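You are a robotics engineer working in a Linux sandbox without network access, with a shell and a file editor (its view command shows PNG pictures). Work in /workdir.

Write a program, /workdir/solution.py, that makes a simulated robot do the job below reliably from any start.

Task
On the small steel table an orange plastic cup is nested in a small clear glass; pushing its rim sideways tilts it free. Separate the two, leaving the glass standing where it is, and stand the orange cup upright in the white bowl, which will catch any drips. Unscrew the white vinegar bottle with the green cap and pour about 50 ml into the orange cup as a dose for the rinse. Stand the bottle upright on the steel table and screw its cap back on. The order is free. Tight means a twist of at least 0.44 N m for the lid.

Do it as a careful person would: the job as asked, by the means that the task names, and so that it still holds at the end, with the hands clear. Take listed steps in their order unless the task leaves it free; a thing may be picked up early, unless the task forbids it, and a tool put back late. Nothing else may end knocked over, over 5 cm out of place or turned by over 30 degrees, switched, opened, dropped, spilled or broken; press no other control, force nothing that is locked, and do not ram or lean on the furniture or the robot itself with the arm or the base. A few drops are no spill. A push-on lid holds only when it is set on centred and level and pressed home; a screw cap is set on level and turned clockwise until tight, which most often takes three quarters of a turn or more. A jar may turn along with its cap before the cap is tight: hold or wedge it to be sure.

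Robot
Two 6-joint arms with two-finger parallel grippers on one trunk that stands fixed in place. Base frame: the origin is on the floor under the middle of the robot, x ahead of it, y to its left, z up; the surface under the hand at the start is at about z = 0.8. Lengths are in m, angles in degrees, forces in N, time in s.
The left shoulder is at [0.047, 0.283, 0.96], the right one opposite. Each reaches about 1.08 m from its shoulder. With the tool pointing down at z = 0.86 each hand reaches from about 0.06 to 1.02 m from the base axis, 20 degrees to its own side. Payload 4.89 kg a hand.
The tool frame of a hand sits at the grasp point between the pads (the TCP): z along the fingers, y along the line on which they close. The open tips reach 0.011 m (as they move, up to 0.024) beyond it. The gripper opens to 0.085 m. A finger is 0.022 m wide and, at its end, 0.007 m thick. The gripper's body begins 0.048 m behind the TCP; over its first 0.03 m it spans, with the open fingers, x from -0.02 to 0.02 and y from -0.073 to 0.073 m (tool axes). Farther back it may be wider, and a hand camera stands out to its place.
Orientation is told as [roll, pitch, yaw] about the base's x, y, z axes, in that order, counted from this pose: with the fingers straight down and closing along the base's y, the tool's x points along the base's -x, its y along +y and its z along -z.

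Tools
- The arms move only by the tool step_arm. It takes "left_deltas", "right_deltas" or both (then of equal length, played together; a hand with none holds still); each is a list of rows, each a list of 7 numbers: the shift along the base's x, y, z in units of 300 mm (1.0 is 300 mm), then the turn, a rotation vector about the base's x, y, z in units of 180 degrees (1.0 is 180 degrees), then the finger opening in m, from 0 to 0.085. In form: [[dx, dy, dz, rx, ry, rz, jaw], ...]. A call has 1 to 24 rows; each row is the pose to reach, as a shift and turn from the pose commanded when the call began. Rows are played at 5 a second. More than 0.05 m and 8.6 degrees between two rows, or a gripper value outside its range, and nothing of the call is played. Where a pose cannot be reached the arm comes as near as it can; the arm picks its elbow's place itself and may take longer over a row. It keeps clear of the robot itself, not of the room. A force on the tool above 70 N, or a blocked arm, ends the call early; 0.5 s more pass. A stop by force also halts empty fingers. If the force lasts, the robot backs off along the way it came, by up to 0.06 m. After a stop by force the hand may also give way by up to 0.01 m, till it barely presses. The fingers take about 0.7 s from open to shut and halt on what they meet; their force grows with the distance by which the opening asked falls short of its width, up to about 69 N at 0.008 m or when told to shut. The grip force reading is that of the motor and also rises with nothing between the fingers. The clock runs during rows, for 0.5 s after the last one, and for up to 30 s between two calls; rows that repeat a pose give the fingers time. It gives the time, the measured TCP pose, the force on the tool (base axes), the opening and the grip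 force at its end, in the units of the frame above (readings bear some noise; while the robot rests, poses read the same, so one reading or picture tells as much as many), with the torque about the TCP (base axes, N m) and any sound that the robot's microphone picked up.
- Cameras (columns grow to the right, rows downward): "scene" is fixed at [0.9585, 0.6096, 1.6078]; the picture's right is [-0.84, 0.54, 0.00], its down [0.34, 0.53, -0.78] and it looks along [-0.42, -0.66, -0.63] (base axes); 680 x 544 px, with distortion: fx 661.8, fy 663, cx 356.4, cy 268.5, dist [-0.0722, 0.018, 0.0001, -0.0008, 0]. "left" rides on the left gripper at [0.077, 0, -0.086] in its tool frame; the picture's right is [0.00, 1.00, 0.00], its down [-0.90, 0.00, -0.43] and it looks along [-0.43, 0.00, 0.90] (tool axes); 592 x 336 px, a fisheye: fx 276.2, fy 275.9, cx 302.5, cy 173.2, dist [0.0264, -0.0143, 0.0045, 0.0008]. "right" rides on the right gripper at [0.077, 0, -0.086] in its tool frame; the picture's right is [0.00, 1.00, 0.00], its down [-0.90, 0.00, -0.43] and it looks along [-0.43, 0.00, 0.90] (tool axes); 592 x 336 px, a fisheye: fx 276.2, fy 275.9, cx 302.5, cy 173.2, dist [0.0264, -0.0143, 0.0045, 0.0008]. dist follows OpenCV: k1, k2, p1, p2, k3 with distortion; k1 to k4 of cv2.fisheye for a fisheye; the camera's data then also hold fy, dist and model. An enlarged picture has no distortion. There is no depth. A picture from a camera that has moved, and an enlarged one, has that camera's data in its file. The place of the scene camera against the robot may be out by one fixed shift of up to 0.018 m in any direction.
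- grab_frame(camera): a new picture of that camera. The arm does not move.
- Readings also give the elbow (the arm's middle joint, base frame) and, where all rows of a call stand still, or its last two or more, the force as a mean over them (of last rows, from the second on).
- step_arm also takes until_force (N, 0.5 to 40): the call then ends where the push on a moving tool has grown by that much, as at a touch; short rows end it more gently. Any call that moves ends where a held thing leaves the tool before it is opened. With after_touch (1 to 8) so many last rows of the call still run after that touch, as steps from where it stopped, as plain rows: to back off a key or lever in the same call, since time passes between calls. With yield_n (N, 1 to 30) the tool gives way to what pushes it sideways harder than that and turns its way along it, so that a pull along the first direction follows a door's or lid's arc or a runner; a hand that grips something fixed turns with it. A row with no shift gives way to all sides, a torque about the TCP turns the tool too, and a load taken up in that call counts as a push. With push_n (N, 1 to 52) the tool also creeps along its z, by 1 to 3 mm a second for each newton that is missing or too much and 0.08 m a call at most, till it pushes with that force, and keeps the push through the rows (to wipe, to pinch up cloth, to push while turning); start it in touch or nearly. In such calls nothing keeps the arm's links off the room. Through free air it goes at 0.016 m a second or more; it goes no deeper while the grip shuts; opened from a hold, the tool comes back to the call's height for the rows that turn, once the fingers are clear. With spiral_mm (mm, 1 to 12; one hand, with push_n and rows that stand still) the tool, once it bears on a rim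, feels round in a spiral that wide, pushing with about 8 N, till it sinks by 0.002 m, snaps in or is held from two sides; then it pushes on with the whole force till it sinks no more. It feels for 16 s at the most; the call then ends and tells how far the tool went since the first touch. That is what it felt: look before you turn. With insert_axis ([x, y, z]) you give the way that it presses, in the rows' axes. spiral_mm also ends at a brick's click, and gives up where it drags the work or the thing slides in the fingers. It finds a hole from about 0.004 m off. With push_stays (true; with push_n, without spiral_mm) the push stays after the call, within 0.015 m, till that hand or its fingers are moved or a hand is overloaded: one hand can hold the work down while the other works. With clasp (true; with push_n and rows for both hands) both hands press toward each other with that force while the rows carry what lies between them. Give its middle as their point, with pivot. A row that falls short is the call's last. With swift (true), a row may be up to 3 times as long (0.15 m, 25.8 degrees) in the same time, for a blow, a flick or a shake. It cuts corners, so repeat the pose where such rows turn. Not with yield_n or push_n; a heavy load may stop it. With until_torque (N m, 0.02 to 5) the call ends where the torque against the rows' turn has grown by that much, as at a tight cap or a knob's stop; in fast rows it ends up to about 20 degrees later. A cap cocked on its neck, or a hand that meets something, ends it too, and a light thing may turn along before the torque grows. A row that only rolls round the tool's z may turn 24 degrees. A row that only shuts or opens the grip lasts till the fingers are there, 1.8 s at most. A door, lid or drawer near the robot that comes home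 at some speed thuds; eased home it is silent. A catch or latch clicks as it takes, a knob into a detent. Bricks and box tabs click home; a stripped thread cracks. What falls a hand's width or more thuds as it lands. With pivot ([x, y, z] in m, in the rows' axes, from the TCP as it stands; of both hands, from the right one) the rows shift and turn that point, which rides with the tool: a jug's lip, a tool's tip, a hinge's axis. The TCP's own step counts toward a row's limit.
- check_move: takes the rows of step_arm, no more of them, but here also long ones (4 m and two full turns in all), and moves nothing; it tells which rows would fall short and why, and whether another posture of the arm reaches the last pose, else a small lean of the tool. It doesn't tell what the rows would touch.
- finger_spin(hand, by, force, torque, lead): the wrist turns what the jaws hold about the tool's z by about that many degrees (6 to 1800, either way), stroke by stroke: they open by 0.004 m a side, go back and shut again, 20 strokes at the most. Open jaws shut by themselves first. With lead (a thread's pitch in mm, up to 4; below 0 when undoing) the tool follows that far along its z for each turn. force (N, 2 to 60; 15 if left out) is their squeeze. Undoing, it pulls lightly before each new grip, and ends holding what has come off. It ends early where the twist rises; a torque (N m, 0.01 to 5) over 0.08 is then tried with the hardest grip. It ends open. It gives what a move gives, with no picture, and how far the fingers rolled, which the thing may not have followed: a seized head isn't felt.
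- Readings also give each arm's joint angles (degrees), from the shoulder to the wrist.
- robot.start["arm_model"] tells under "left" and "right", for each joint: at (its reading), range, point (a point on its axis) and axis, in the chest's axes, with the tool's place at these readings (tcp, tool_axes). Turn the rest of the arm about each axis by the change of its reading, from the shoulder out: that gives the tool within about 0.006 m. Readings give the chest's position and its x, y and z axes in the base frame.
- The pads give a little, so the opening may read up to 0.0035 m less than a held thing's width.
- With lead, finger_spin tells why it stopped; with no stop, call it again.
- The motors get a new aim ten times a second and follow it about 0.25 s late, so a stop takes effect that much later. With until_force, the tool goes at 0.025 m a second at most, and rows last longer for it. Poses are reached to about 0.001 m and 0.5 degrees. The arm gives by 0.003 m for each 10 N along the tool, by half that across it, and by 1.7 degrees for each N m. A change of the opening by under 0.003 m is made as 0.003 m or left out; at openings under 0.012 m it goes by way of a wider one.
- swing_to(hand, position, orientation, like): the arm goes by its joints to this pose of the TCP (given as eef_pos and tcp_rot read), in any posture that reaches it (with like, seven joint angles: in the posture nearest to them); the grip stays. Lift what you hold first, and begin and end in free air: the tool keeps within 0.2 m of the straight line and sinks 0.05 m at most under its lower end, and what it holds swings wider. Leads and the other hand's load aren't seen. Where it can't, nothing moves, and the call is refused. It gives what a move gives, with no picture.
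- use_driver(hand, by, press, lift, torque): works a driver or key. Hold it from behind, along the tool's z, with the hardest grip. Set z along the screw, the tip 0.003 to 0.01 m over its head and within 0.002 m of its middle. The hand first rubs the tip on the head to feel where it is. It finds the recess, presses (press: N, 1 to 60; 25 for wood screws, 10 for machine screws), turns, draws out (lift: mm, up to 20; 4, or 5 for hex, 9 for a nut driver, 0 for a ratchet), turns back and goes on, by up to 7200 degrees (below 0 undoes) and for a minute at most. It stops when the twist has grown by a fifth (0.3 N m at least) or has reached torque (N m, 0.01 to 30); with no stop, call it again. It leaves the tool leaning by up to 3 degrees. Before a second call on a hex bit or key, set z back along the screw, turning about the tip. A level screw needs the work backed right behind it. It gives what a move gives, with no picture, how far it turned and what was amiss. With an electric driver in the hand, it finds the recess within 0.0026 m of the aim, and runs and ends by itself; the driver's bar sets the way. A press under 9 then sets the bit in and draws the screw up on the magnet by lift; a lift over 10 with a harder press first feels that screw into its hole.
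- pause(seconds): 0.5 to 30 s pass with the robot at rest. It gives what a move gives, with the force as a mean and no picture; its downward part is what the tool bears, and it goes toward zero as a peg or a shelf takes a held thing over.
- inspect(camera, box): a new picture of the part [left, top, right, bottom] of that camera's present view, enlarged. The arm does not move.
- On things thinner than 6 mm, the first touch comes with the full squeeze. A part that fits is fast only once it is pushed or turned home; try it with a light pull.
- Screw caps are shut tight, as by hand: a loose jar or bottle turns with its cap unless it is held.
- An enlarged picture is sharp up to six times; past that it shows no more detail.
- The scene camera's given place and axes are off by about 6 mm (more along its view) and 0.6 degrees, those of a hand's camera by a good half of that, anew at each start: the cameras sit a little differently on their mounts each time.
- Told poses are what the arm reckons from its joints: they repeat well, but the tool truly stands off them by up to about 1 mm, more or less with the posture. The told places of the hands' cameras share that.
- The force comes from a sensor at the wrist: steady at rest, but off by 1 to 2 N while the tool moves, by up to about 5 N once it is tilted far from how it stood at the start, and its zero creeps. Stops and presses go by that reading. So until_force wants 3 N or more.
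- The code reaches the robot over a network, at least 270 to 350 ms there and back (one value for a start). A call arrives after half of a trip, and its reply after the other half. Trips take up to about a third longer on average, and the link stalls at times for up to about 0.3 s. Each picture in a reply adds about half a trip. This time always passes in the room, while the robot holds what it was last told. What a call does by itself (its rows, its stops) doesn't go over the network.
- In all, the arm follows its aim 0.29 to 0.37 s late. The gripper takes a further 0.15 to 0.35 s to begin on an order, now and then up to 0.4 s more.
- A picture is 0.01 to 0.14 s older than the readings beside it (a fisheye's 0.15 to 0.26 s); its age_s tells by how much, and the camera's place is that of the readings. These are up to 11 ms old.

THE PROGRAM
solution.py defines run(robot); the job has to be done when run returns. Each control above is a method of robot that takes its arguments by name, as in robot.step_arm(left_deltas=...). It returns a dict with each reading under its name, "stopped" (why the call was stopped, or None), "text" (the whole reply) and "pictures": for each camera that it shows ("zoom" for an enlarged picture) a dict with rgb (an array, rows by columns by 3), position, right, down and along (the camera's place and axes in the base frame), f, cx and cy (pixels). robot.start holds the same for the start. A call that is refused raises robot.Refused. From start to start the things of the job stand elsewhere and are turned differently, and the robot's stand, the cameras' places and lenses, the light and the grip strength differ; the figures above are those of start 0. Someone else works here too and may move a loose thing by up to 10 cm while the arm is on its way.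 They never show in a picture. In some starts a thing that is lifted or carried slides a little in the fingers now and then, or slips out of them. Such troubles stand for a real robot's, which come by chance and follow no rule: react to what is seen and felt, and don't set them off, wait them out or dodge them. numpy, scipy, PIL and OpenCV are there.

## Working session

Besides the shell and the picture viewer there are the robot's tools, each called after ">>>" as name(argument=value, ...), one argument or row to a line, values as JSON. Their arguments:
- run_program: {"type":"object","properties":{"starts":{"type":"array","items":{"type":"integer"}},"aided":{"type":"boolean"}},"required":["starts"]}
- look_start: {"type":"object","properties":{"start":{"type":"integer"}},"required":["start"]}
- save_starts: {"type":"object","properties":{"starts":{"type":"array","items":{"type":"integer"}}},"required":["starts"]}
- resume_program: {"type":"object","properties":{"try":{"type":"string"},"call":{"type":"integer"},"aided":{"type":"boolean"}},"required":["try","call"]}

Start 0 reads:
time: 0.0
left_eef_pos: [0.5057, 0.2428, 1.1444]
left_tcp_rot: [0.0, -0.1, 0.0]
left_contact_force: [0.0, 0.0, 0.0]
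left_ft_torque: [0.0, 0.0, 0.0]
left_width: 0.0851
left_finger_force: 0.1
left_joint angles: [5.5, -4.3, 0.0, 93.9, 89.7, 90.0, 5.5]
left_elbow: [0.0279, 0.4161, 1.384]
right_eef_pos: [0.4437, -0.1664, 1.2463]
right_tcp_rot: [0.0, 0.1, 0.0]
right_contact_force: [0.0, 0.0, 0.0]
right_ft_torque: [0.0, 0.0, 0.0]
right_width: 0.0851
right_finger_force: 0.1
right_joint angles: [16.5, -5.1, 0.0, 79.5, 74.4, 90.0, 16.5]
right_elbow: [0.022, -0.424, 1.3831]
chest position: [0.0, -0.0, 0.9599]
chest axes: [[1.0, 0.0004, 0.0], [-0.0004, 1.0, 0.0], [0.0, 0.0, 1.0]]
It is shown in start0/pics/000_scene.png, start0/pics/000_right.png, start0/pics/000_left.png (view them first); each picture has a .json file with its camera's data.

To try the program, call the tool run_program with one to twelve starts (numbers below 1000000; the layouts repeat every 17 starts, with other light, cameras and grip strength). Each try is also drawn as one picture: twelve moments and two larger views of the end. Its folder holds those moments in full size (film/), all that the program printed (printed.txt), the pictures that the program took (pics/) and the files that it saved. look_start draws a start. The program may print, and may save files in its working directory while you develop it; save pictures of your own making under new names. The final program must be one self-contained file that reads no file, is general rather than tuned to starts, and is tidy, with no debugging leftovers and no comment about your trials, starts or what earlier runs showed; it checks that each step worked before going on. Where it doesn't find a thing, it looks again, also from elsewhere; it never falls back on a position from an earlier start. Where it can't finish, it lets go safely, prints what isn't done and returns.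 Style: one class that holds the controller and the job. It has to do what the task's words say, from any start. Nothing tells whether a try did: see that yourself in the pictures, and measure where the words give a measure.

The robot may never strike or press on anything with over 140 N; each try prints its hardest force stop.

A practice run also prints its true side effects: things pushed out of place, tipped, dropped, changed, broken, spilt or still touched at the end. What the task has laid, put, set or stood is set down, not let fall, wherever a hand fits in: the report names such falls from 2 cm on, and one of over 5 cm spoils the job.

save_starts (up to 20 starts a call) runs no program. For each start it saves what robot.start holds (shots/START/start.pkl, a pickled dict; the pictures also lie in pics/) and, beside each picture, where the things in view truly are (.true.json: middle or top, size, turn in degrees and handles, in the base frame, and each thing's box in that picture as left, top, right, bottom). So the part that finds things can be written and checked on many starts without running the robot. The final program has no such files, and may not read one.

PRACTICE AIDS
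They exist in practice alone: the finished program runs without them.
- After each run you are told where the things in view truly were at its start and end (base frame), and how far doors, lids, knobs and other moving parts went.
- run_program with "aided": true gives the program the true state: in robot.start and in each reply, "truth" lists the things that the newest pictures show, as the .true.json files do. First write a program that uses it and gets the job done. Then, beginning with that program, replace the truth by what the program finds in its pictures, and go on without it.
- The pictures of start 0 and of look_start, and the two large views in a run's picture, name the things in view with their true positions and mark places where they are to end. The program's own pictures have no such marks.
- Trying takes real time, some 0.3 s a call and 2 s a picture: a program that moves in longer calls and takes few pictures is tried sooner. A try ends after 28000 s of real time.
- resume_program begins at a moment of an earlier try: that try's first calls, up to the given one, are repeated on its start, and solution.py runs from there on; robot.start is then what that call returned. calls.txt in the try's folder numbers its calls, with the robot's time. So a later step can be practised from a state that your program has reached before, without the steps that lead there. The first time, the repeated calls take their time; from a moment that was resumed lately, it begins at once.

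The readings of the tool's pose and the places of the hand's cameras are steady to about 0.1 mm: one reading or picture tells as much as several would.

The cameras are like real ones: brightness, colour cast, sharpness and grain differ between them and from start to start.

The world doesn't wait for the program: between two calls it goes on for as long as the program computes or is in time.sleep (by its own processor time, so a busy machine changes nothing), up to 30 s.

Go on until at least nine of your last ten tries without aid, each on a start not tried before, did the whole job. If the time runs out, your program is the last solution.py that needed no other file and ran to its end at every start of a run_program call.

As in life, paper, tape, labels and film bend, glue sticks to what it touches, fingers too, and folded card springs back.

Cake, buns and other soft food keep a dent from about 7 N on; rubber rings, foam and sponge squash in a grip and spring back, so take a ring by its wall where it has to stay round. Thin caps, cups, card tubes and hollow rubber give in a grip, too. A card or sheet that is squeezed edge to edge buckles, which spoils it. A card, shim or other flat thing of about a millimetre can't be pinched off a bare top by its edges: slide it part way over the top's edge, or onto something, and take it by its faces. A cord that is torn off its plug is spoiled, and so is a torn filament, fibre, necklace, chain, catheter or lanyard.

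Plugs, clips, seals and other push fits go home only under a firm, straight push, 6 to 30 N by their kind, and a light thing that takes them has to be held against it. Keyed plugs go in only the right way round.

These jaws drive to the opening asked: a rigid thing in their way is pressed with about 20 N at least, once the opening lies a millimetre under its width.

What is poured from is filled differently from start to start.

```bash
cd /workdir; ls -laR . | head -50; cat start0/pics/*.json; nproc; free -g; python3 -V
```

```text
.:
total 16
drwxr-xr-x  4 agent agent 4096 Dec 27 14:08 .
drwxr-xr-x 22 root  root  4096 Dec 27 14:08 ..
drwxr-xr-x  2 agent agent 4096 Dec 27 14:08 pics
drwxr-xr-x  3 agent agent 4096 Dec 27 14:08 start0

./pics:
total 8
drwxr-xr-x 2 agent agent 4096 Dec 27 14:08 .
drwxr-xr-x 4 agent agent 4096 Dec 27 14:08 ..

./start0:
total 12
drwxr-xr-x 3 agent agent 4096 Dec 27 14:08 .
drwxr-xr-x 4 agent agent 4096 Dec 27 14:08 ..
drwxr-xr-x 2 agent agent 4096 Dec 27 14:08 pics

./start0/pics:
total 1196
drwxr-xr-x 2 agent agent   4096 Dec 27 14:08 .
drwxr-xr-x 3 agent agent   4096 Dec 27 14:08 ..
-rw-r--r-- 1 agent agent    270 Jan  1  1970 000_left.json
-rw-r--r-- 1 agent agent 310053 Jan  1  1970 000_left.png
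-rw-r--r-- 1 agent agent    269 Jan  1  1970 000_right.json
-rw-r--r-- 1 agent agent 285560 Jan  1  1970 000_right.png
-rw-r--r-- 1 agent agent    275 Jan  1  1970 000_scene.json
-rw-r--r-- 1 agent agent 602659 Jan  1  1970 000_scene.png
{"position": [0.4286, 0.2429, 1.2308], "right": [-0.0021, 1.0, 0.001], "down": [0.9023, 0.0015, 0.4312], "along": [0.4312, 0.0018, -0.9023], "f": 276.2, "cx": 302.5, "cy": 173.2, "fy": 275.9, "dist": [0.0264, -0.0143, 0.0045, 0.0008], "model": "fisheye", "age_s": 0.202}{"position": [0.3671, -0.1672, 1.332], "right": [-0.0013, 1.0, 0.0004], "down": [0.9035, 0.001, 0.4286], "along": [0.4286, 0.001, -0.9035], "f": 276.2, "cx": 302.5, "cy": 173.2, "fy": 275.9, "dist": [0.0264, -0.0143, 0.0045, 0.0008], "model": "fisheye", "age_s": 0.208}{"position": [0.9585, 0.6096, 1.6078], "right": [-0.8437, 0.5368, 0.0], "down": [0.3361, 0.5282, -0.7798], "along": [-0.4186, -0.6579, -0.626], "f": 661.8, "cx": 356.4, "cy": 268.5, "fy": 663.0, "dist": [-0.0722, 0.018, 0.0001, -0.0008, 0], "model": "radial", "age_s": 0.025}2
               total        used        free      shared  buff/cache   available
Mem:               3           0           3           0           0           3
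Swap:              0           0           0
Python 3.13.15
```

View /workdir/start0/pics/000_scene.png

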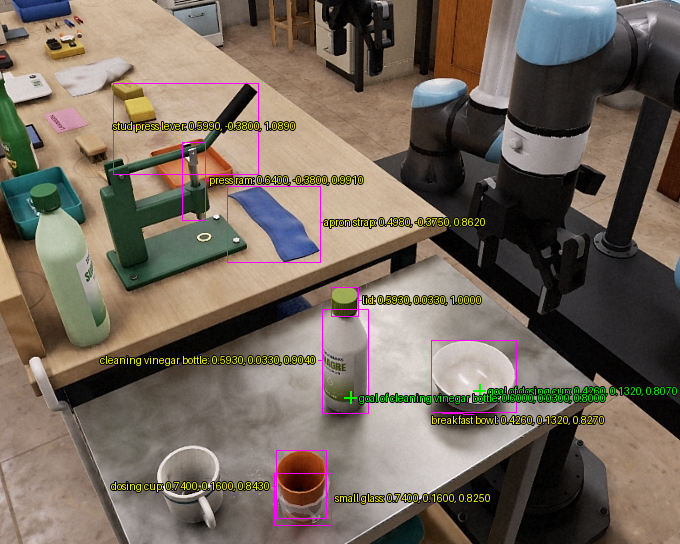

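View /workdir/start0/pics/000_left.png

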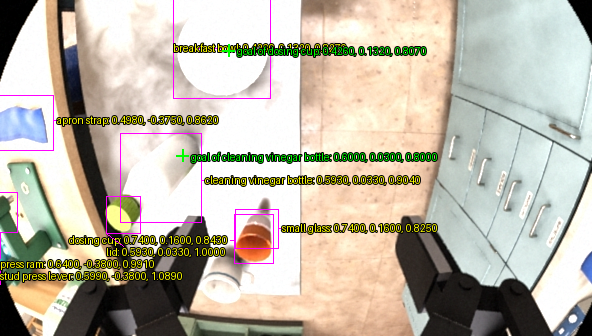

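View /workdir/start0/pics/000_right.png

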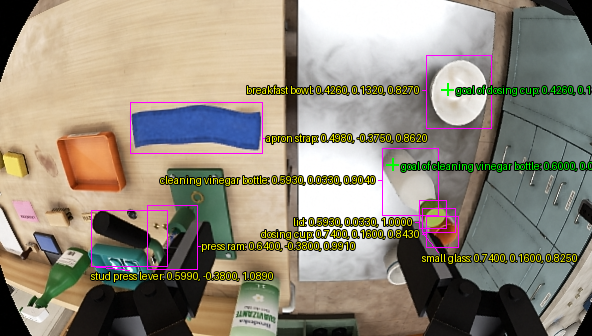

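>>> save_starts(
  starts=[0,1,2,3,4,5,6,7,8,9,10,11,12,13,14,15,16],
)

```text
shots/0: start.pkl, pics/000_scene.true.json, pics/000_right.true.json, pics/000_left.true.json
shots/1: start.pkl, pics/000_scene.true.json, pics/000_right.true.json, pics/000_left.true.json
shots/2: start.pkl, pics/000_scene.true.json, pics/000_right.true.json, pics/000_left.true.json
shots/3: start.pkl, pics/000_scene.true.json, pics/000_right.true.json, pics/000_left.true.json
shots/4: start.pkl, pics/000_scene.true.json, pics/000_right.true.json, pics/000_left.true.json
shots/5: start.pkl, pics/000_scene.true.json, pics/000_right.true.json, pics/000_left.true.json
shots/6: start.pkl, pics/000_scene.true.json, pics/000_right.true.json, pics/000_left.true.json
shots/7: start.pkl, pics/000_scene.true.json, pics/000_right.true.json, pics/000_left.true.json
shots/8: start.pkl, pics/000_scene.true.json, pics/000_right.true.json, pics/000_left.true.json
shots/9: start.pkl, pics/000_scene.true.json, pics/000_right.true.json, pics/000_left.true.json
shots/10: start.pkl, pics/000_scene.true.json, pics/000_right.true.json, pics/000_left.true.json
shots/11: start.pkl, pics/000_scene.true.json, pics/000_right.true.json, pics/000_left.true.json
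shots/12: start.pkl, pics/000_scene.true.json, pics/000_right.true.json, pics/000_left.true.json
shots/13: start.pkl, pics/000_scene.true.json, pics/000_right.true.json, pics/000_left.true.json
shots/14: start.pkl, pics/000_scene.true.json, pics/000_right.true.json, pics/000_left.true.json
shots/15: start.pkl, pics/000_scene.true.json, pics/000_right.true.json, pics/000_left.true.json
shots/16: start.pkl, pics/000_scene.true.json, pics/000_right.true.json, pics/000_left.true.json
```

```bash
cd /workdir; ls shots/0 shots/0/pics; cat shots/0/pics/*.true.json; python3 -c "
import pickle,pprint
d=pickle.load(open('shots/0/start.pkl','rb'))
for k,v in d.items():
    if k=='pictures':
        for c,p in v.items(): print(c,{a:(b if a!='rgb' else b.shape) for a,b in p.items()})
    else: print(k); pprint.pprint(v,width=200)
"; pip list 2>/dev/null
```

```text
shots/0:
pics
start.pkl

shots/0/pics:
000_left.json
000_left.png
000_left.true.json
000_right.json
000_right.png
000_right.true.json
000_scene.json
000_scene.png
000_scene.true.json
{"time_s": 0.0, "things": [{"name": "dosing cup", "centre": [0.74, 0.16, 0.843], "size": [0.064, 0.061, 0.07], "yaw": 90.0, "tilt": 0, "foot_top_z": [0.808, 0.878], "box": [234, 214, 273, 263]}, {"name": "breakfast bowl", "centre": [0.426, 0.132, 0.827], "size": [0.128, 0.128, 0.053], "yaw": -150.0, "tilt": 0, "foot_top_z": [0.8, 0.853], "box": [173, -1, 270, 98]}, {"name": "cleaning vinegar bottle", "centre": [0.593, 0.033, 0.904], "size": [0.066, 0.066, 0.208], "yaw": 105.0, "tilt": 0, "foot_top_z": [0.8, 1.008], "box": [120, 133, 201, 222]}, {"name": "ware table", "top": [0.6, 0.03, 0.8], "size": [0.38, 0.68], "yaw": 90.0}, {"name": "lid", "centre": [0.593, 0.033, 1.0], "size": [0.036, 0.036, 0.022], "yaw": 105.0, "tilt": 0, "foot_top_z":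 [0.989, 1.011], "box": [106, 196, 140, 233]}, {"name": "stud press lever", "centre": [0.599, -0.38, 1.089], "handles": [[0.55, -0.38, 1.11]], "moves": "turns", "axis": [0.0, -1.0, 0.0], "pivot": [0.765, -0.38, 1.055], "now": -0.0, "shut_open": [0.0, 19.0], "box": [-9, 265, 0, 284]}, {"name": "press ram", "centre": [0.64, -0.38, 0.991], "moves": "slides", "axis": [0.0, 0.0, -1.0], "now": -0.0, "shut_open": [0.0, 0.042], "box": [-17, 192, 17, 232]}, {"name": "small glass", "centre": [0.74, 0.16, 0.825], "size": [0.072, 0.068, 0.05], "yaw": 90.0, "tilt": 0, "foot_top_z": [0.8, 0.85], "box": [235, 209, 278, 248]}, {"name": "apron strap", "centre": [0.498, -0.375, 0.862], "corners": [[0.464, -0.501, 0.862], [0.536, -0.509, 0.861], [0.544, -0.249, 0.861], [0.473, -0.243, 0.861]], "top_z": 0.868, "own_corners": [[0.536, -0.509, 0.861], [0.544, -0.249, 0.861], [0.473, -0.243, 0.861], [0.464, -0.501, 0.862]], "lies_open": 1.0, "box": [-17, 95, 53, 150]}]}{"time_s": 0.0, "things": [{"name": "dosing cup", "centre": [0.74, 0.16, 0.843], "size": [0.064, 0.061, 0.07], "yaw": 90.0, "tilt": 0, "foot_top_z": [0.808, 0.878], "box": [426, 216, 458, 247]}, {"name": "breakfast bowl", "centre": [0.426, 0.132, 0.827], "size": [0.128, 0.128, 0.053], "yaw": -150.0, "tilt": 0, "foot_top_z": [0.8, 0.853], "box": [426, 55, 491, 128]}, {"name": "cleaning vinegar bottle", "centre": [0.593, 0.033, 0.904], "size": [0.066, 0.066, 0.208], "yaw": 105.0, "tilt": 0, "foot_top_z": [0.8, 1.008], "box": [382, 148, 438, 215]}, {"name": "ware table", "top": [0.6, 0.03, 0.8], "size": [0.38, 0.68], "yaw": 90.0}, {"name": "lid", "centre": [0.593, 0.033, 1.0], "size": [0.036, 0.036, 0.022], "yaw": 105.0, "tilt": 0, "foot_top_z": [0.989, 1.011], "box": [419, 200, 446, 228]}, {"name": "stud press lever", "centre": [0.599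, -0.38, 1.089], "handles": [[0.55, -0.38, 1.11]], "moves": "turns", "axis": [0.0, -1.0, 0.0], "pivot": [0.765, -0.38, 1.055], "now": -0.0, "shut_open": [0.0, 19.0], "box": [91, 210, 167, 266]}, {"name": "press ram", "centre": [0.64, -0.38, 0.991], "moves": "slides", "axis": [0.0, 0.0, -1.0], "now": -0.0, "shut_open": [0.0, 0.042], "box": [147, 205, 197, 269]}, {"name": "small glass", "centre": [0.74, 0.16, 0.825], "size": [0.072, 0.068, 0.05], "yaw": 90.0, "tilt": 0, "foot_top_z": [0.8, 0.85], "box": [422, 208, 455, 232]}, {"name": "apron strap", "centre": [0.498, -0.375, 0.862], "corners": [[0.464, -0.501, 0.862], [0.536, -0.509, 0.861], [0.544, -0.249, 0.861], [0.473, -0.243, 0.861]], "top_z": 0.868, "own_corners": [[0.536, -0.509, 0.861], [0.544, -0.249, 0.861], [0.473, -0.243, 0.861], [0.464, -0.501, 0.862]], "lies_open": 1.0, "box": [130, 102, 262, 153]}]}{"time_s": 0.0, "things": [{"name": "dosing cup", "centre": [0.74, 0.16, 0.843], "size": [0.064, 0.061, 0.07], "yaw": 90.0, "tilt": 0, "foot_top_z": [0.808, 0.878], "box": [276, 450, 326, 518]}, {"name": "breakfast bowl", "centre": [0.426, 0.132, 0.827], "size": [0.128, 0.128, 0.053], "yaw": -150.0, "tilt": 0, "foot_top_z": [0.8, 0.853], "box": [431, 340, 516, 412]}, {"name": "cleaning vinegar bottle", "centre": [0.593, 0.033, 0.904], "size": [0.066, 0.066, 0.208], "yaw": 105.0, "tilt": 0, "foot_top_z": [0.8, 1.008], "box": [322, 309, 368, 413]}, {"name": "ware table", "top": [0.6, 0.03, 0.8], "size": [0.38, 0.68], "yaw": 90.0}, {"name": "lid", "centre": [0.593, 0.033, 1.0], "size": [0.036, 0.036, 0.022], "yaw": 105.0, "tilt": 0, "foot_top_z": [0.989, 1.011], "box": [331, 287, 358, 316]}, {"name": "stud press lever", "centre": [0.599, -0.38, 1.089], "handles": [[0.55, -0.38, 1.11]], "moves": "turns", "axis": [0.0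, -1.0, 0.0], "pivot": [0.765, -0.38, 1.055], "now": -0.0, "shut_open": [0.0, 19.0], "box": [113, 83, 258, 174]}, {"name": "press ram", "centre": [0.64, -0.38, 0.991], "moves": "slides", "axis": [0.0, 0.0, -1.0], "now": -0.0, "shut_open": [0.0, 0.042], "box": [182, 142, 205, 220]}, {"name": "small glass", "centre": [0.74, 0.16, 0.825], "size": [0.072, 0.068, 0.05], "yaw": 90.0, "tilt": 0, "foot_top_z": [0.8, 0.85], "box": [274, 473, 331, 525]}, {"name": "apron strap", "centre": [0.498, -0.375, 0.862], "corners": [[0.464, -0.501, 0.862], [0.536, -0.509, 0.861], [0.544, -0.249, 0.861], [0.473, -0.243, 0.861]], "top_z": 0.868, "own_corners": [[0.536, -0.509, 0.861], [0.544, -0.249, 0.861], [0.473, -0.243, 0.861], [0.464, -0.501, 0.862]], "lies_open": 1.0, "box": [227, 186, 320, 262]}]}stopped
None
text
('time: 0.0\n'
 'left_eef_pos: [0.5057, 0.2428, 1.1444]\n'
 'left_tcp_rot: [0.0, -0.1, 0.0]\n'
 'left_contact_force: [0.0, 0.0, 0.0]\n'
 'left_ft_torque: [0.0, 0.0, 0.0]\n'
 'left_width: 0.0851\n'
 'left_finger_force: 0.1\n'
 'left_joint angles: [5.5, -4.3, 0.0, 93.9, 89.7, 90.0, 5.5]\n'
 'left_elbow: [0.0279, 0.4161, 1.384]\n'
 'right_eef_pos: [0.4437, -0.1664, 1.2463]\n'
 'right_tcp_rot: [0.0, 0.1, 0.0]\n'
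 'right_contact_force: [0.0, 0.0, 0.0]\n'
 'right_ft_torque: [0.0, 0.0, 0.0]\n'
 'right_width: 0.0851\n'
 'right_finger_force: 0.1\n'
 'right_joint angles: [16.5, -5.1, 0.0, 79.5, 74.4, 90.0, 16.5]\n'
 'right_elbow: [0.022, -0.424, 1.3831]\n'
 'chest position: [0.0, -0.0, 0.9599]\n'
 'chest axes: [[1.0, 0.0004, 0.0], [-0.0004, 1.0, 0.0], [0.0, 0.0, 1.0]]')
time
0.0
left_eef_pos
[0.5057, 0.2428, 1.1444]
left_tcp_rot
[0.0, -0.1, 0.0]
left_contact_force
[0.0, 0.0, 0.0]
left_ft_torque
[0.0, 0.0, 0.0]
left_width
0.0851
left_finger_force
0.1
left_joint angles
[5.5, -4.3, 0.0, 93.9, 89.7, 90.0, 5.5]
left_elbow
[0.0279, 0.4161, 1.384]
right_eef_pos
[0.4437, -0.1664, 1.2463]
right_tcp_rot
[0.0, 0.1, 0.0]
right_contact_force
[0.0, 0.0, 0.0]
right_ft_torque
[0.0, 0.0, 0.0]
right_width
0.0851
right_finger_force
0.1
right_joint angles
[16.5, -5.1, 0.0, 79.5, 74.4, 90.0, 16.5]
right_elbow
[0.022, -0.424, 1.3831]
chest position
[0.0, -0.0, 0.9599]
chest axes
[[1.0, 0.0004, 0.0], [-0.0004, 1.0, 0.0], [0.0, 0.0, 1.0]]
scene {'position': array([0.9585, 0.6096, 1.6078]), 'right': array([-0.8437,  0.5368,  0.    ]), 'down': array([ 0.3361,  0.5282, -0.7798]), 'along': array([-0.4186, -0.6579, -0.626 ]), 'f': 661.8, 'cx': 356.4, 'cy': 268.5, 'fy': 663.0, 'dist': array([-0.0722,  0.018 ,  0.0001, -0.0008,  0.    ]), 'model': 'radial', 'age_s': 0.025, 'rgb': (544, 680, 3)}
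right {'position': array([ 0.3671, -0.1672,  1.332 ]), 'right': array([-1.3e-03,  1.0e+00,  4.0e-04]), 'down': array([0.9035, 0.001 , 0.4286]), 'along': array([ 0.4286,  0.001 , -0.9035]), 'f': 276.2, 'cx': 302.5, 'cy': 173.2, 'fy': 275.9, 'dist': array([ 0.0264, -0.0143,  0.0045,  0.0008]), 'model': 'fisheye', 'age_s': 0.208, 'rgb': (336, 592, 3)}
left {'position': array([0.4286, 0.2429, 1.2308]), 'right': array([-0.0021,  1.    ,  0.001 ]), 'down': array([0.9023, 0.0015, 0.4312]), 'along': array([ 0.4312,  0.0018, -0.9023]), 'f': 276.2, 'cx': 302.5, 'cy': 173.2, 'fy': 275.9, 'dist': array([ 0.0264, -0.0143,  0.0045,  0.0008]), 'model': 'fisheye', 'age_s': 0.202, 'rgb': (336, 592, 3)}
arm_model
{'left': {'at': [5.5, -4.29, 0.0, 93.92, 89.73, 90.05, 5.52],
          'axis': [[0.0, 0.0, -1.0], [0.0958, 0.9954, 0.0], [0.0, 0.0, 0.0], [0.0958, 0.9954, 0.0], [-0.0958, -0.9954, 0.0], [0.9954, -0.0958, 0.0016], [-0.0017, -0.0007, 1.0]],
          'point': [[0.06, 0.42, 0.0], [0.0468, 0.2826, 0.0], [0.0468, 0.2826, 0.0], [0.0277, 0.4161, 0.4238], [0.4179, 0.3785, 0.4263], [0.4057, 0.2521, 0.4263], [0.5054, 0.2426, 0.3265]],
          'range': [[-170.0, 170.0], [-95.0, 112.0], [0.0, 0.0], [2.0, 164.0], [-66.0, 273.0], [-170.0, 170.0], [-175.0, 175.0]],
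          'slides': [False, False, False, False, False, False, False],
          'tcp': [0.5057, 0.2427, 0.1844],
          'tool_axes': [[-1.0, -0.0004, -0.0017], [-0.0004, 1.0, 0.0007], [0.0017, 0.0007, -1.0]]},
 'right': {'at': [16.49, -5.07, 0.0, 79.52, 74.38, 89.98, 16.54],
           'axis': [[0.0, 0.0, 1.0], [-0.2839, 0.9588, 0.0], [0.0, 0.0, 0.0], [-0.2839, 0.9588, 0.0], [0.2839, -0.9588, 0.0], [-0.9588, -0.2839, 0.0012], [-0.0013, 0.0, -1.0]],
           'point': [[0.06, -0.42, 0.0], [0.0208, -0.2877, 0.0], [0.0208, -0.2877, 0.0], [0.022, -0.424, 0.4233], [0.3841, -0.3167, 0.5284], [0.348, -0.195, 0.5284], [0.4438, -0.1666, 0.4283]],
           'range': [[-170.0, 170.0], [-95.0, 112.0], [0.0, 0.0], [2.0, 164.0], [-66.0, 273.0], [-170.0, 170.0], [-175.0, 175.0]],
           'slides': [False, False, False, False, False, False, False],
           'tcp': [0.4436, -0.1666, 0.2863],
           'tool_axes': [[-1.0, 0.0007, 0.0013], [0.0007, 1.0, 0.0], [-0.0013, 0.0, -1.0]]}}
```

```bash
cd /workdir; cat > summ.py <<'E'
import json,pickle,sys
for s in map(int,sys.argv[1:]):
    d=pickle.load(open(f'shots/{s}/start.pkl','rb'))
    th={}
    for c in ['scene','left','right']:
        for t in json.load(open(f'shots/{s}/pics/000_{c}.true.json'))['things']:
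            th.setdefault(t['name'],t)
    print(s,'L',d['left_eef_pos'],d['left_tcp_rot'],'R',d['right_eef_pos'],d['right_tcp_rot'],'chest',d['chest position'],d['chest axes'][0],'cam',d['pictures']['scene']['position'],d['pictures']['scene']['along'])
    for n,t in sorted(th.items()):
        if n in('press ram','apron strap'): continue
        print('    ',n,t.get('centre',t.get('top')),t.get('size'),t.get('yaw'),t.get('foot_top_z'))
E
python3 summ.py $(seq 0 16); python3 -c "
from PIL import Image
for k in range(3):
    im=Image.new('RGB',(680*3,544*2))
    for i in range(6):
        s=k*6+i
        if s>16: break
        im.paste(Image.open(f'shots/{s}/pics/000_scene.png'),((i%3)*680,(i//3)*544))
    im.save(f'm{k}.png')
"
```

```text
0 L [0.5057, 0.2428, 1.1444] [0.0, -0.1, 0.0] R [0.4437, -0.1664, 1.2463] [0.0, 0.1, 0.0] chest [0.0, -0.0, 0.9599] [1.0, 0.0004, 0.0] cam [0.9585 0.6096 1.6078] [-0.4186 -0.6579 -0.626 ]
     breakfast bowl [0.426, 0.132, 0.827] [0.128, 0.128, 0.053] -150.0 [0.8, 0.853]
     cleaning vinegar bottle [0.593, 0.033, 0.904] [0.066, 0.066, 0.208] 105.0 [0.8, 1.008]
     dosing cup [0.74, 0.16, 0.843] [0.064, 0.061, 0.07] 90.0 [0.808, 0.878]
     lid [0.593, 0.033, 1.0] [0.036, 0.036, 0.022] 105.0 [0.989, 1.011]
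     small glass [0.74, 0.16, 0.825] [0.072, 0.068, 0.05] 90.0 [0.8, 0.85]
     stud press lever [0.599, -0.38, 1.089] None None None
     ware table [0.6, 0.03, 0.8] [0.38, 0.68] 90.0 None
1 L [0.5315, 0.5148, 1.2252] [0.0, -0.1, 0.1] R [0.3864, -0.0379, 1.2266] [0.0, 0.0, 0.0] chest [0.0001, -0.0, 0.9599] [1.0, 0.0, 0.0] cam [0.938  0.6437 1.8014] [-0.387  -0.5391 -0.7481]
     breakfast bowl [0.582, 0.14, 0.827] [0.128, 0.128, 0.053] 32.0 [0.8, 0.853]
     cleaning vinegar bottle [0.316, 0.163, 0.904] [0.066, 0.066, 0.208] 33.0 [0.8, 1.008]
     dosing cup [0.74, 0.211, 0.843] [0.064, 0.061, 0.07] 90.0 [0.808, 0.878]
     lid [0.316, 0.163, 1.0] [0.036, 0.036, 0.022] 33.0 [0.989, 1.011]
     stud press lever [0.599, -0.33, 1.089] None None None
     ware table [0.6, 0.08, 0.8] [0.38, 0.68] 90.0 None
2 L [0.5387, 0.1563, 1.1689] [0.0, 0.0, 0.0] R [0.4514, -0.3323, 1.2312] [0.0, -0.1, -0.1] chest [-0.0, 0.0001, 0.9599] [1.0, 0.0, 0.0] cam [1.0943 0.0295 1.7178] [-0.5657 -0.1028 -0.8182]
     breakfast bowl [0.592, -0.169, 0.827] [0.128, 0.128, 0.053] -157.0 [0.8, 0.853]
     cleaning vinegar bottle [0.362, -0.109, 0.904] [0.066, 0.066, 0.208] -152.0 [0.8, 1.008]
     dosing cup [0.74, 0.002, 0.843] [0.064, 0.061, 0.07] 90.0 [0.808, 0.878]
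     lid [0.362, -0.109, 1.0] [0.036, 0.036, 0.022] -152.0 [0.989, 1.011]
     small glass [0.74, 0.002, 0.825] [0.072, 0.068, 0.05] 90.0 [0.8, 0.85]
     stud press lever [0.599, -0.43, 1.089] None None None
     ware table [0.6, -0.02, 0.8] [0.38, 0.68] 90.0 None
3 L [0.4963, 0.26, 1.1458] [0.0, 0.1, 0.0] R [0.5026, -0.2485, 1.2303] [0.0, 0.0, 0.0] chest [0.0001, 0.0001, 0.9601] [1.0, 0.0, 0.0] cam [ 1.0699 -0.255   1.7672] [-0.465   0.1787 -0.8671]
     breakfast bowl [0.569, 0.072, 0.827] [0.128, 0.128, 0.053] 179.0 [0.8, 0.853]
     cleaning vinegar bottle [0.438, 0.035, 0.904] [0.066, 0.066, 0.208] -138.0 [0.8, 1.008]
     dosing cup [0.79, -0.08, 0.843] [0.064, 0.061, 0.07] 90.0 [0.808, 0.878]
     lid [0.438, 0.035, 1.0] [0.036, 0.036, 0.022] -138.0 [0.989, 1.011]
     stud press lever [0.649, -0.43, 1.089] None None None
     ware table [0.65, -0.02, 0.8] [0.38, 0.68] 90.0 None
4 L [0.4854, 0.2806, 1.2398] [0.0, 0.0, 0.0] R [0.3838, -0.0578, 1.1969] [0.0, 0.0, 0.0] chest [-0.0001, -0.0001, 0.9599] [1.0, 0.0, 0.0] cam [ 0.9518 -0.309   1.771 ] [-0.4311  0.2758 -0.8591]
     breakfast bowl [0.453, -0.075, 0.827] [0.128, 0.128, 0.053] 96.0 [0.8, 0.853]
     cleaning vinegar bottle [0.281, 0.167, 0.904] [0.066, 0.066, 0.208] -79.0 [0.8, 1.008]
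     dosing cup [0.656, 0.07, 0.843] [0.064, 0.061, 0.07] 90.0 [0.808, 0.878]
     lid [0.281, 0.167, 1.0] [0.036, 0.036, 0.022] -79.0 [0.989, 1.011]
     stud press lever [0.599, -0.33, 1.089] None None None
     ware table [0.6, 0.08, 0.8] [0.38, 0.68] 90.0 None
5 L [0.4478, 0.1553, 1.2273] [0.0, 0.0, -0.1] R [0.5066, -0.2394, 1.1524] [0.0, 0.0, 0.0] chest [0.0001, 0.0001, 0.9598] [1.0, 0.0, 0.0] cam [0.7886 0.5974 1.67  ] [-0.2284 -0.6647 -0.7113]
     breakfast bowl [0.727, 0.081, 0.827] [0.128, 0.128, 0.053] 95.0 [0.8, 0.853]
     cleaning vinegar bottle [0.373, -0.097, 0.904] [0.066, 0.066, 0.208] 19.0 [0.8, 1.008]
     dosing cup [0.79, -0.105, 0.843] [0.064, 0.061, 0.07] 90.0 [0.808, 0.878]
     lid [0.373, -0.097, 1.0] [0.036, 0.036, 0.022] 19.0 [0.989, 1.011]
     stud press lever [0.649, -0.43, 1.089] None None None
     ware table [0.65, -0.02, 0.8] [0.38, 0.68] 90.0 None
6 L [0.5643, 0.377, 1.163] [0.0, -0.1, 0.0] R [0.4589, -0.1207, 1.2076] [0.1, -0.1, -0.1] chest [0.0002, 0.0, 0.96] [1.0, 0.0, 0.0] cam [1.0726 0.4788 1.7238] [-0.4969 -0.462  -0.7345]
     breakfast bowl [0.433, 0.203, 0.827] [0.128, 0.128, 0.053] 15.0 [0.8, 0.853]
     cleaning vinegar bottle [0.477, 0.018, 0.904] [0.066, 0.066, 0.208] -10.0 [0.8, 1.008]
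     dosing cup [0.739, 0.07, 0.843] [0.064, 0.061, 0.07] 90.0 [0.808, 0.878]
     lid [0.477, 0.018, 1.0] [0.036, 0.036, 0.022] -10.0 [0.989, 1.011]
     stud press lever [0.649, -0.33, 1.089] None None None
     ware table [0.65, 0.08, 0.8] [0.38, 0.68] 90.0 None
7 L [0.5194, 0.2116, 1.2112] [0.0, 0.0, 0.0] R [0.5301, -0.2789, 1.1863] [0.0, 0.0, -0.1] chest [-0.0, -0.0, 0.9599] [1.0, 0.0, 0.0] cam [1.2541 0.1983 1.5572] [-0.7042 -0.2188 -0.6755]
     breakfast bowl [0.669, 0.105, 0.827] [0.128, 0.128, 0.053] 104.0 [0.8, 0.853]
     cleaning vinegar bottle [0.496, -0.111, 0.904] [0.066, 0.066, 0.208] -32.0 [0.8, 1.008]
     dosing cup [0.74, -0.045, 0.843] [0.064, 0.061, 0.07] 90.0 [0.808, 0.878]
     lid [0.496, -0.111, 1.0] [0.036, 0.036, 0.022] -32.0 [0.989, 1.011]
     press stud [0.73, -0.485, 0.863] [0.015, 0.015, 0.006] 90.0 [0.86, 0.866]
     softener bottle [0.89, -0.27, 0.989] [0.096, 0.067, 0.258] -100.0 [0.86, 1.118]
     stud press lever [0.599, -0.38, 1.089] None None None
     ware table [0.6, 0.03, 0.8] [0.38, 0.68] 90.0 None
8 L [0.4475, 0.1559, 1.2036] [0.0, 0.0, 0.0] R [0.5088, -0.2354, 1.2319] [0.0, 0.0, 0.0] chest [0.0, -0.0001, 0.9601] [1.0, 0.0, 0.0] cam [1.0455 0.4933 1.6095] [-0.4666 -0.634  -0.6167]
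     breakfast bowl [0.579, -0.105, 0.827] [0.128, 0.128, 0.053] -84.0 [0.8, 0.853]
     cleaning vinegar bottle [0.435, -0.047, 0.904] [0.066, 0.066, 0.208] 77.0 [0.8, 1.008]
     dosing cup [0.754, -0.03, 0.843] [0.064, 0.061, 0.07] 90.0 [0.808, 0.878]
     lid [0.435, -0.047, 1.0] [0.036, 0.036, 0.022] 77.0 [0.989, 1.011]
     stud press lever [0.649, -0.43, 1.089] None None None
     ware table [0.65, -0.02, 0.8] [0.38, 0.68] 90.0 None
9 L [0.465, 0.0932, 1.1487] [-0.1, 0.0, 0.0] R [0.5111, -0.3064, 1.1905] [0.0, 0.0, 0.1] chest [-0.0, 0.0001, 0.96] [1.0, 0.0004, 0.0] cam [ 1.1    -0.3114  1.6907] [-0.5366  0.1669 -0.8272]
     breakfast bowl [0.422, 0.065, 0.827] [0.128, 0.128, 0.053] -104.0 [0.8, 0.853]
     cleaning vinegar bottle [0.533, -0.152, 0.904] [0.066, 0.066, 0.208] -77.0 [0.8, 1.008]
     dosing cup [0.761, -0.03, 0.843] [0.064, 0.061, 0.07] 90.0 [0.808, 0.878]
     lid [0.533, -0.152, 1.0] [0.036, 0.036, 0.022] -77.0 [0.989, 1.011]
     stud press lever [0.649, -0.43, 1.089] None None None
     ware table [0.65, -0.02, 0.8] [0.38, 0.68] 90.0 None
10 L [0.4521, 0.3318, 1.1911] [0.0, 0.0, 0.1] R [0.4657, -0.0902, 1.1988] [0.0, 0.0, 0.0] chest [-0.0002, -0.0, 0.96] [1.0, 0.0004, 0.0] cam [0.9932 0.8009 1.4363] [-0.3924 -0.8027 -0.4491]
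     breakfast bowl [0.624, 0.015, 0.827] [0.128, 0.128, 0.053] 91.0 [0.8, 0.853]
     cleaning vinegar bottle [0.473, 0.13, 0.904] [0.066, 0.066, 0.208] -40.0 [0.8, 1.008]
     dosing cup [0.79, 0.151, 0.843] [0.064, 0.061, 0.07] 90.0 [0.808, 0.878]
     lid [0.473, 0.13, 1.0] [0.036, 0.036, 0.022] -40.0 [0.989, 1.011]
     stud press lever [0.649, -0.38, 1.089] None None None
     ware table [0.65, 0.03, 0.8] [0.38, 0.68] 90.0 None
11 L [0.5087, 0.2362, 1.1492] [0.0, 0.0, 0.0] R [0.4506, -0.1477, 1.235] [0.1, 0.0, -0.2] chest [-0.0001, -0.0002, 0.96] [1.0, 0.0004, 0.0] cam [ 1.1128 -0.2658  1.6962] [-0.5242  0.2409 -0.8168]
     breakfast bowl [0.414, 0.079, 0.827] [0.128, 0.128, 0.053] -57.0 [0.8, 0.853]
     cleaning vinegar bottle [0.583, 0.119, 0.904] [0.066, 0.066, 0.208] -120.0 [0.8, 1.008]
     dosing cup [0.78, -0.03, 0.843] [0.064, 0.061, 0.07] 90.0 [0.808, 0.878]
     lid [0.583, 0.119, 1.0] [0.036, 0.036, 0.022] -120.0 [0.989, 1.011]
     stud press lever [0.599, -0.43, 1.089] None None None
     ware table [0.6, -0.02, 0.8] [0.38, 0.68] 90.0 None
12 L [0.4662, 0.3113, 1.2204] [0.0, 0.0, 0.0] R [0.5381, -0.1569, 1.1641] [0.0, 0.0, 0.0] chest [0.0001, -0.0001, 0.96] [1.0, 0.0, 0.0] cam [ 1.053  -0.2421  1.7498] [-0.4558  0.2417 -0.8566]
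     breakfast bowl [0.487, 0.04, 0.827] [0.128, 0.128, 0.053] 97.0 [0.8, 0.853]
     cleaning vinegar bottle [0.49, 0.187, 0.904] [0.066, 0.066, 0.208] -87.0 [0.8, 1.008]
     dosing cup [0.79, 0.064, 0.843] [0.064, 0.061, 0.07] 90.0 [0.808, 0.878]
     lid [0.49, 0.187, 1.0] [0.036, 0.036, 0.022] -87.0 [0.989, 1.011]
     stud press lever [0.649, -0.38, 1.089] None None None
     ware table [0.65, 0.03, 0.8] [0.38, 0.68] 90.0 None
13 L [0.5248, 0.3099, 1.1919] [0.0, 0.0, 0.0] R [0.5301, -0.1807, 1.166] [0.0, 0.0, 0.1] chest [-0.0001, 0.0, 0.9601] [1.0, 0.0, 0.0] cam [ 1.0555 -0.4962  1.5607] [-0.4806  0.5164 -0.7088]
     breakfast bowl [0.459, -0.031, 0.827] [0.128, 0.128, 0.053] 70.0 [0.8, 0.853]
     cleaning vinegar bottle [0.557, 0.101, 0.904] [0.066, 0.066, 0.208] -83.0 [0.8, 1.008]
     dosing cup [0.79, -0.065, 0.843] [0.064, 0.061, 0.07] 90.0 [0.808, 0.878]
     lid [0.557, 0.101, 1.0] [0.036, 0.036, 0.022] -83.0 [0.989, 1.011]
     small glass [0.79, -0.065, 0.825] [0.072, 0.068, 0.05] 90.0 [0.8, 0.85]
     stud press lever [0.649, -0.38, 1.089] None None None
     ware table [0.65, 0.03, 0.8] [0.38, 0.68] 90.0 None
14 L [0.4669, 0.4028, 1.1892] [0.0, -0.1, 0.0] R [0.4721, -0.0468, 1.1452] [0.1, 0.0, 0.0] chest [0.0002, -0.0, 0.9599] [1.0, 0.0, 0.0] cam [1.0391 0.4684 1.7188] [-0.5067 -0.4086 -0.7591]
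     breakfast bowl [0.601, 0.055, 0.827] [0.128, 0.128, 0.053] 54.0 [0.8, 0.853]
     cleaning vinegar bottle [0.448, 0.207, 0.904] [0.066, 0.066, 0.208] 111.0 [0.8, 1.008]
     dosing cup [0.74, 0.104, 0.843] [0.064, 0.061, 0.07] 90.0 [0.808, 0.878]
     lid [0.448, 0.207, 1.0] [0.036, 0.036, 0.022] 111.0 [0.989, 1.011]
     small glass [0.74, 0.104, 0.825] [0.072, 0.068, 0.05] 90.0 [0.8, 0.85]
     stud press lever [0.599, -0.38, 1.089] None None None
     ware table [0.6, 0.03, 0.8] [0.38, 0.68] 90.0 None
15 L [0.4754, 0.3665, 1.2436] [0.0, 0.0, 0.0] R [0.4631, -0.1024, 1.2062] [0.0, 0.0, -0.1] chest [0.0001, -0.0002, 0.96] [1.0, 0.0004, 0.0] cam [ 1.0002 -0.3754  1.6915] [-0.4311  0.442  -0.7866]
     breakfast bowl [0.586, -0.022, 0.827] [0.128, 0.128, 0.053] -124.0 [0.8, 0.853]
     cleaning vinegar bottle [0.485, 0.24, 0.904] [0.066, 0.066, 0.208] -146.0 [0.8, 1.008]
     dosing cup [0.79, 0.19, 0.843] [0.064, 0.061, 0.07] 90.0 [0.808, 0.878]
     lid [0.485, 0.24, 1.0] [0.036, 0.036, 0.022] -146.0 [0.989, 1.011]
     stud press lever [0.649, -0.33, 1.089] None None None
     ware table [0.65, 0.08, 0.8] [0.38, 0.68] 90.0 None
16 L [0.56, 0.2681, 1.178] [0.0, 0.0, 0.0] R [0.5271, -0.1907, 1.1833] [0.0, 0.0, 0.0] chest [0.0001, 0.0, 0.9601] [1.0, 0.0, 0.0] cam [1.1031 0.1968 1.7402] [-0.5407 -0.1903 -0.8194]
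     breakfast bowl [0.458, -0.025, 0.827] [0.128, 0.128, 0.053] 26.0 [0.8, 0.853]
     cleaning vinegar bottle [0.373, 0.116, 0.904] [0.066, 0.066, 0.208] -76.0 [0.8, 1.008]
     dosing cup [0.676, 0.02, 0.843] [0.064, 0.061, 0.07] 90.0 [0.808, 0.878]
     lid [0.373, 0.116, 1.0] [0.036, 0.036, 0.022] -76.0 [0.989, 1.011]
     small glass [0.676, 0.02, 0.825] [0.072, 0.068, 0.05] 90.0 [0.8, 0.85]
     stud press lever [0.649, -0.38, 1.089] None None None
     ware table [0.65, 0.03, 0.8] [0.38, 0.68] 90.0 None
```

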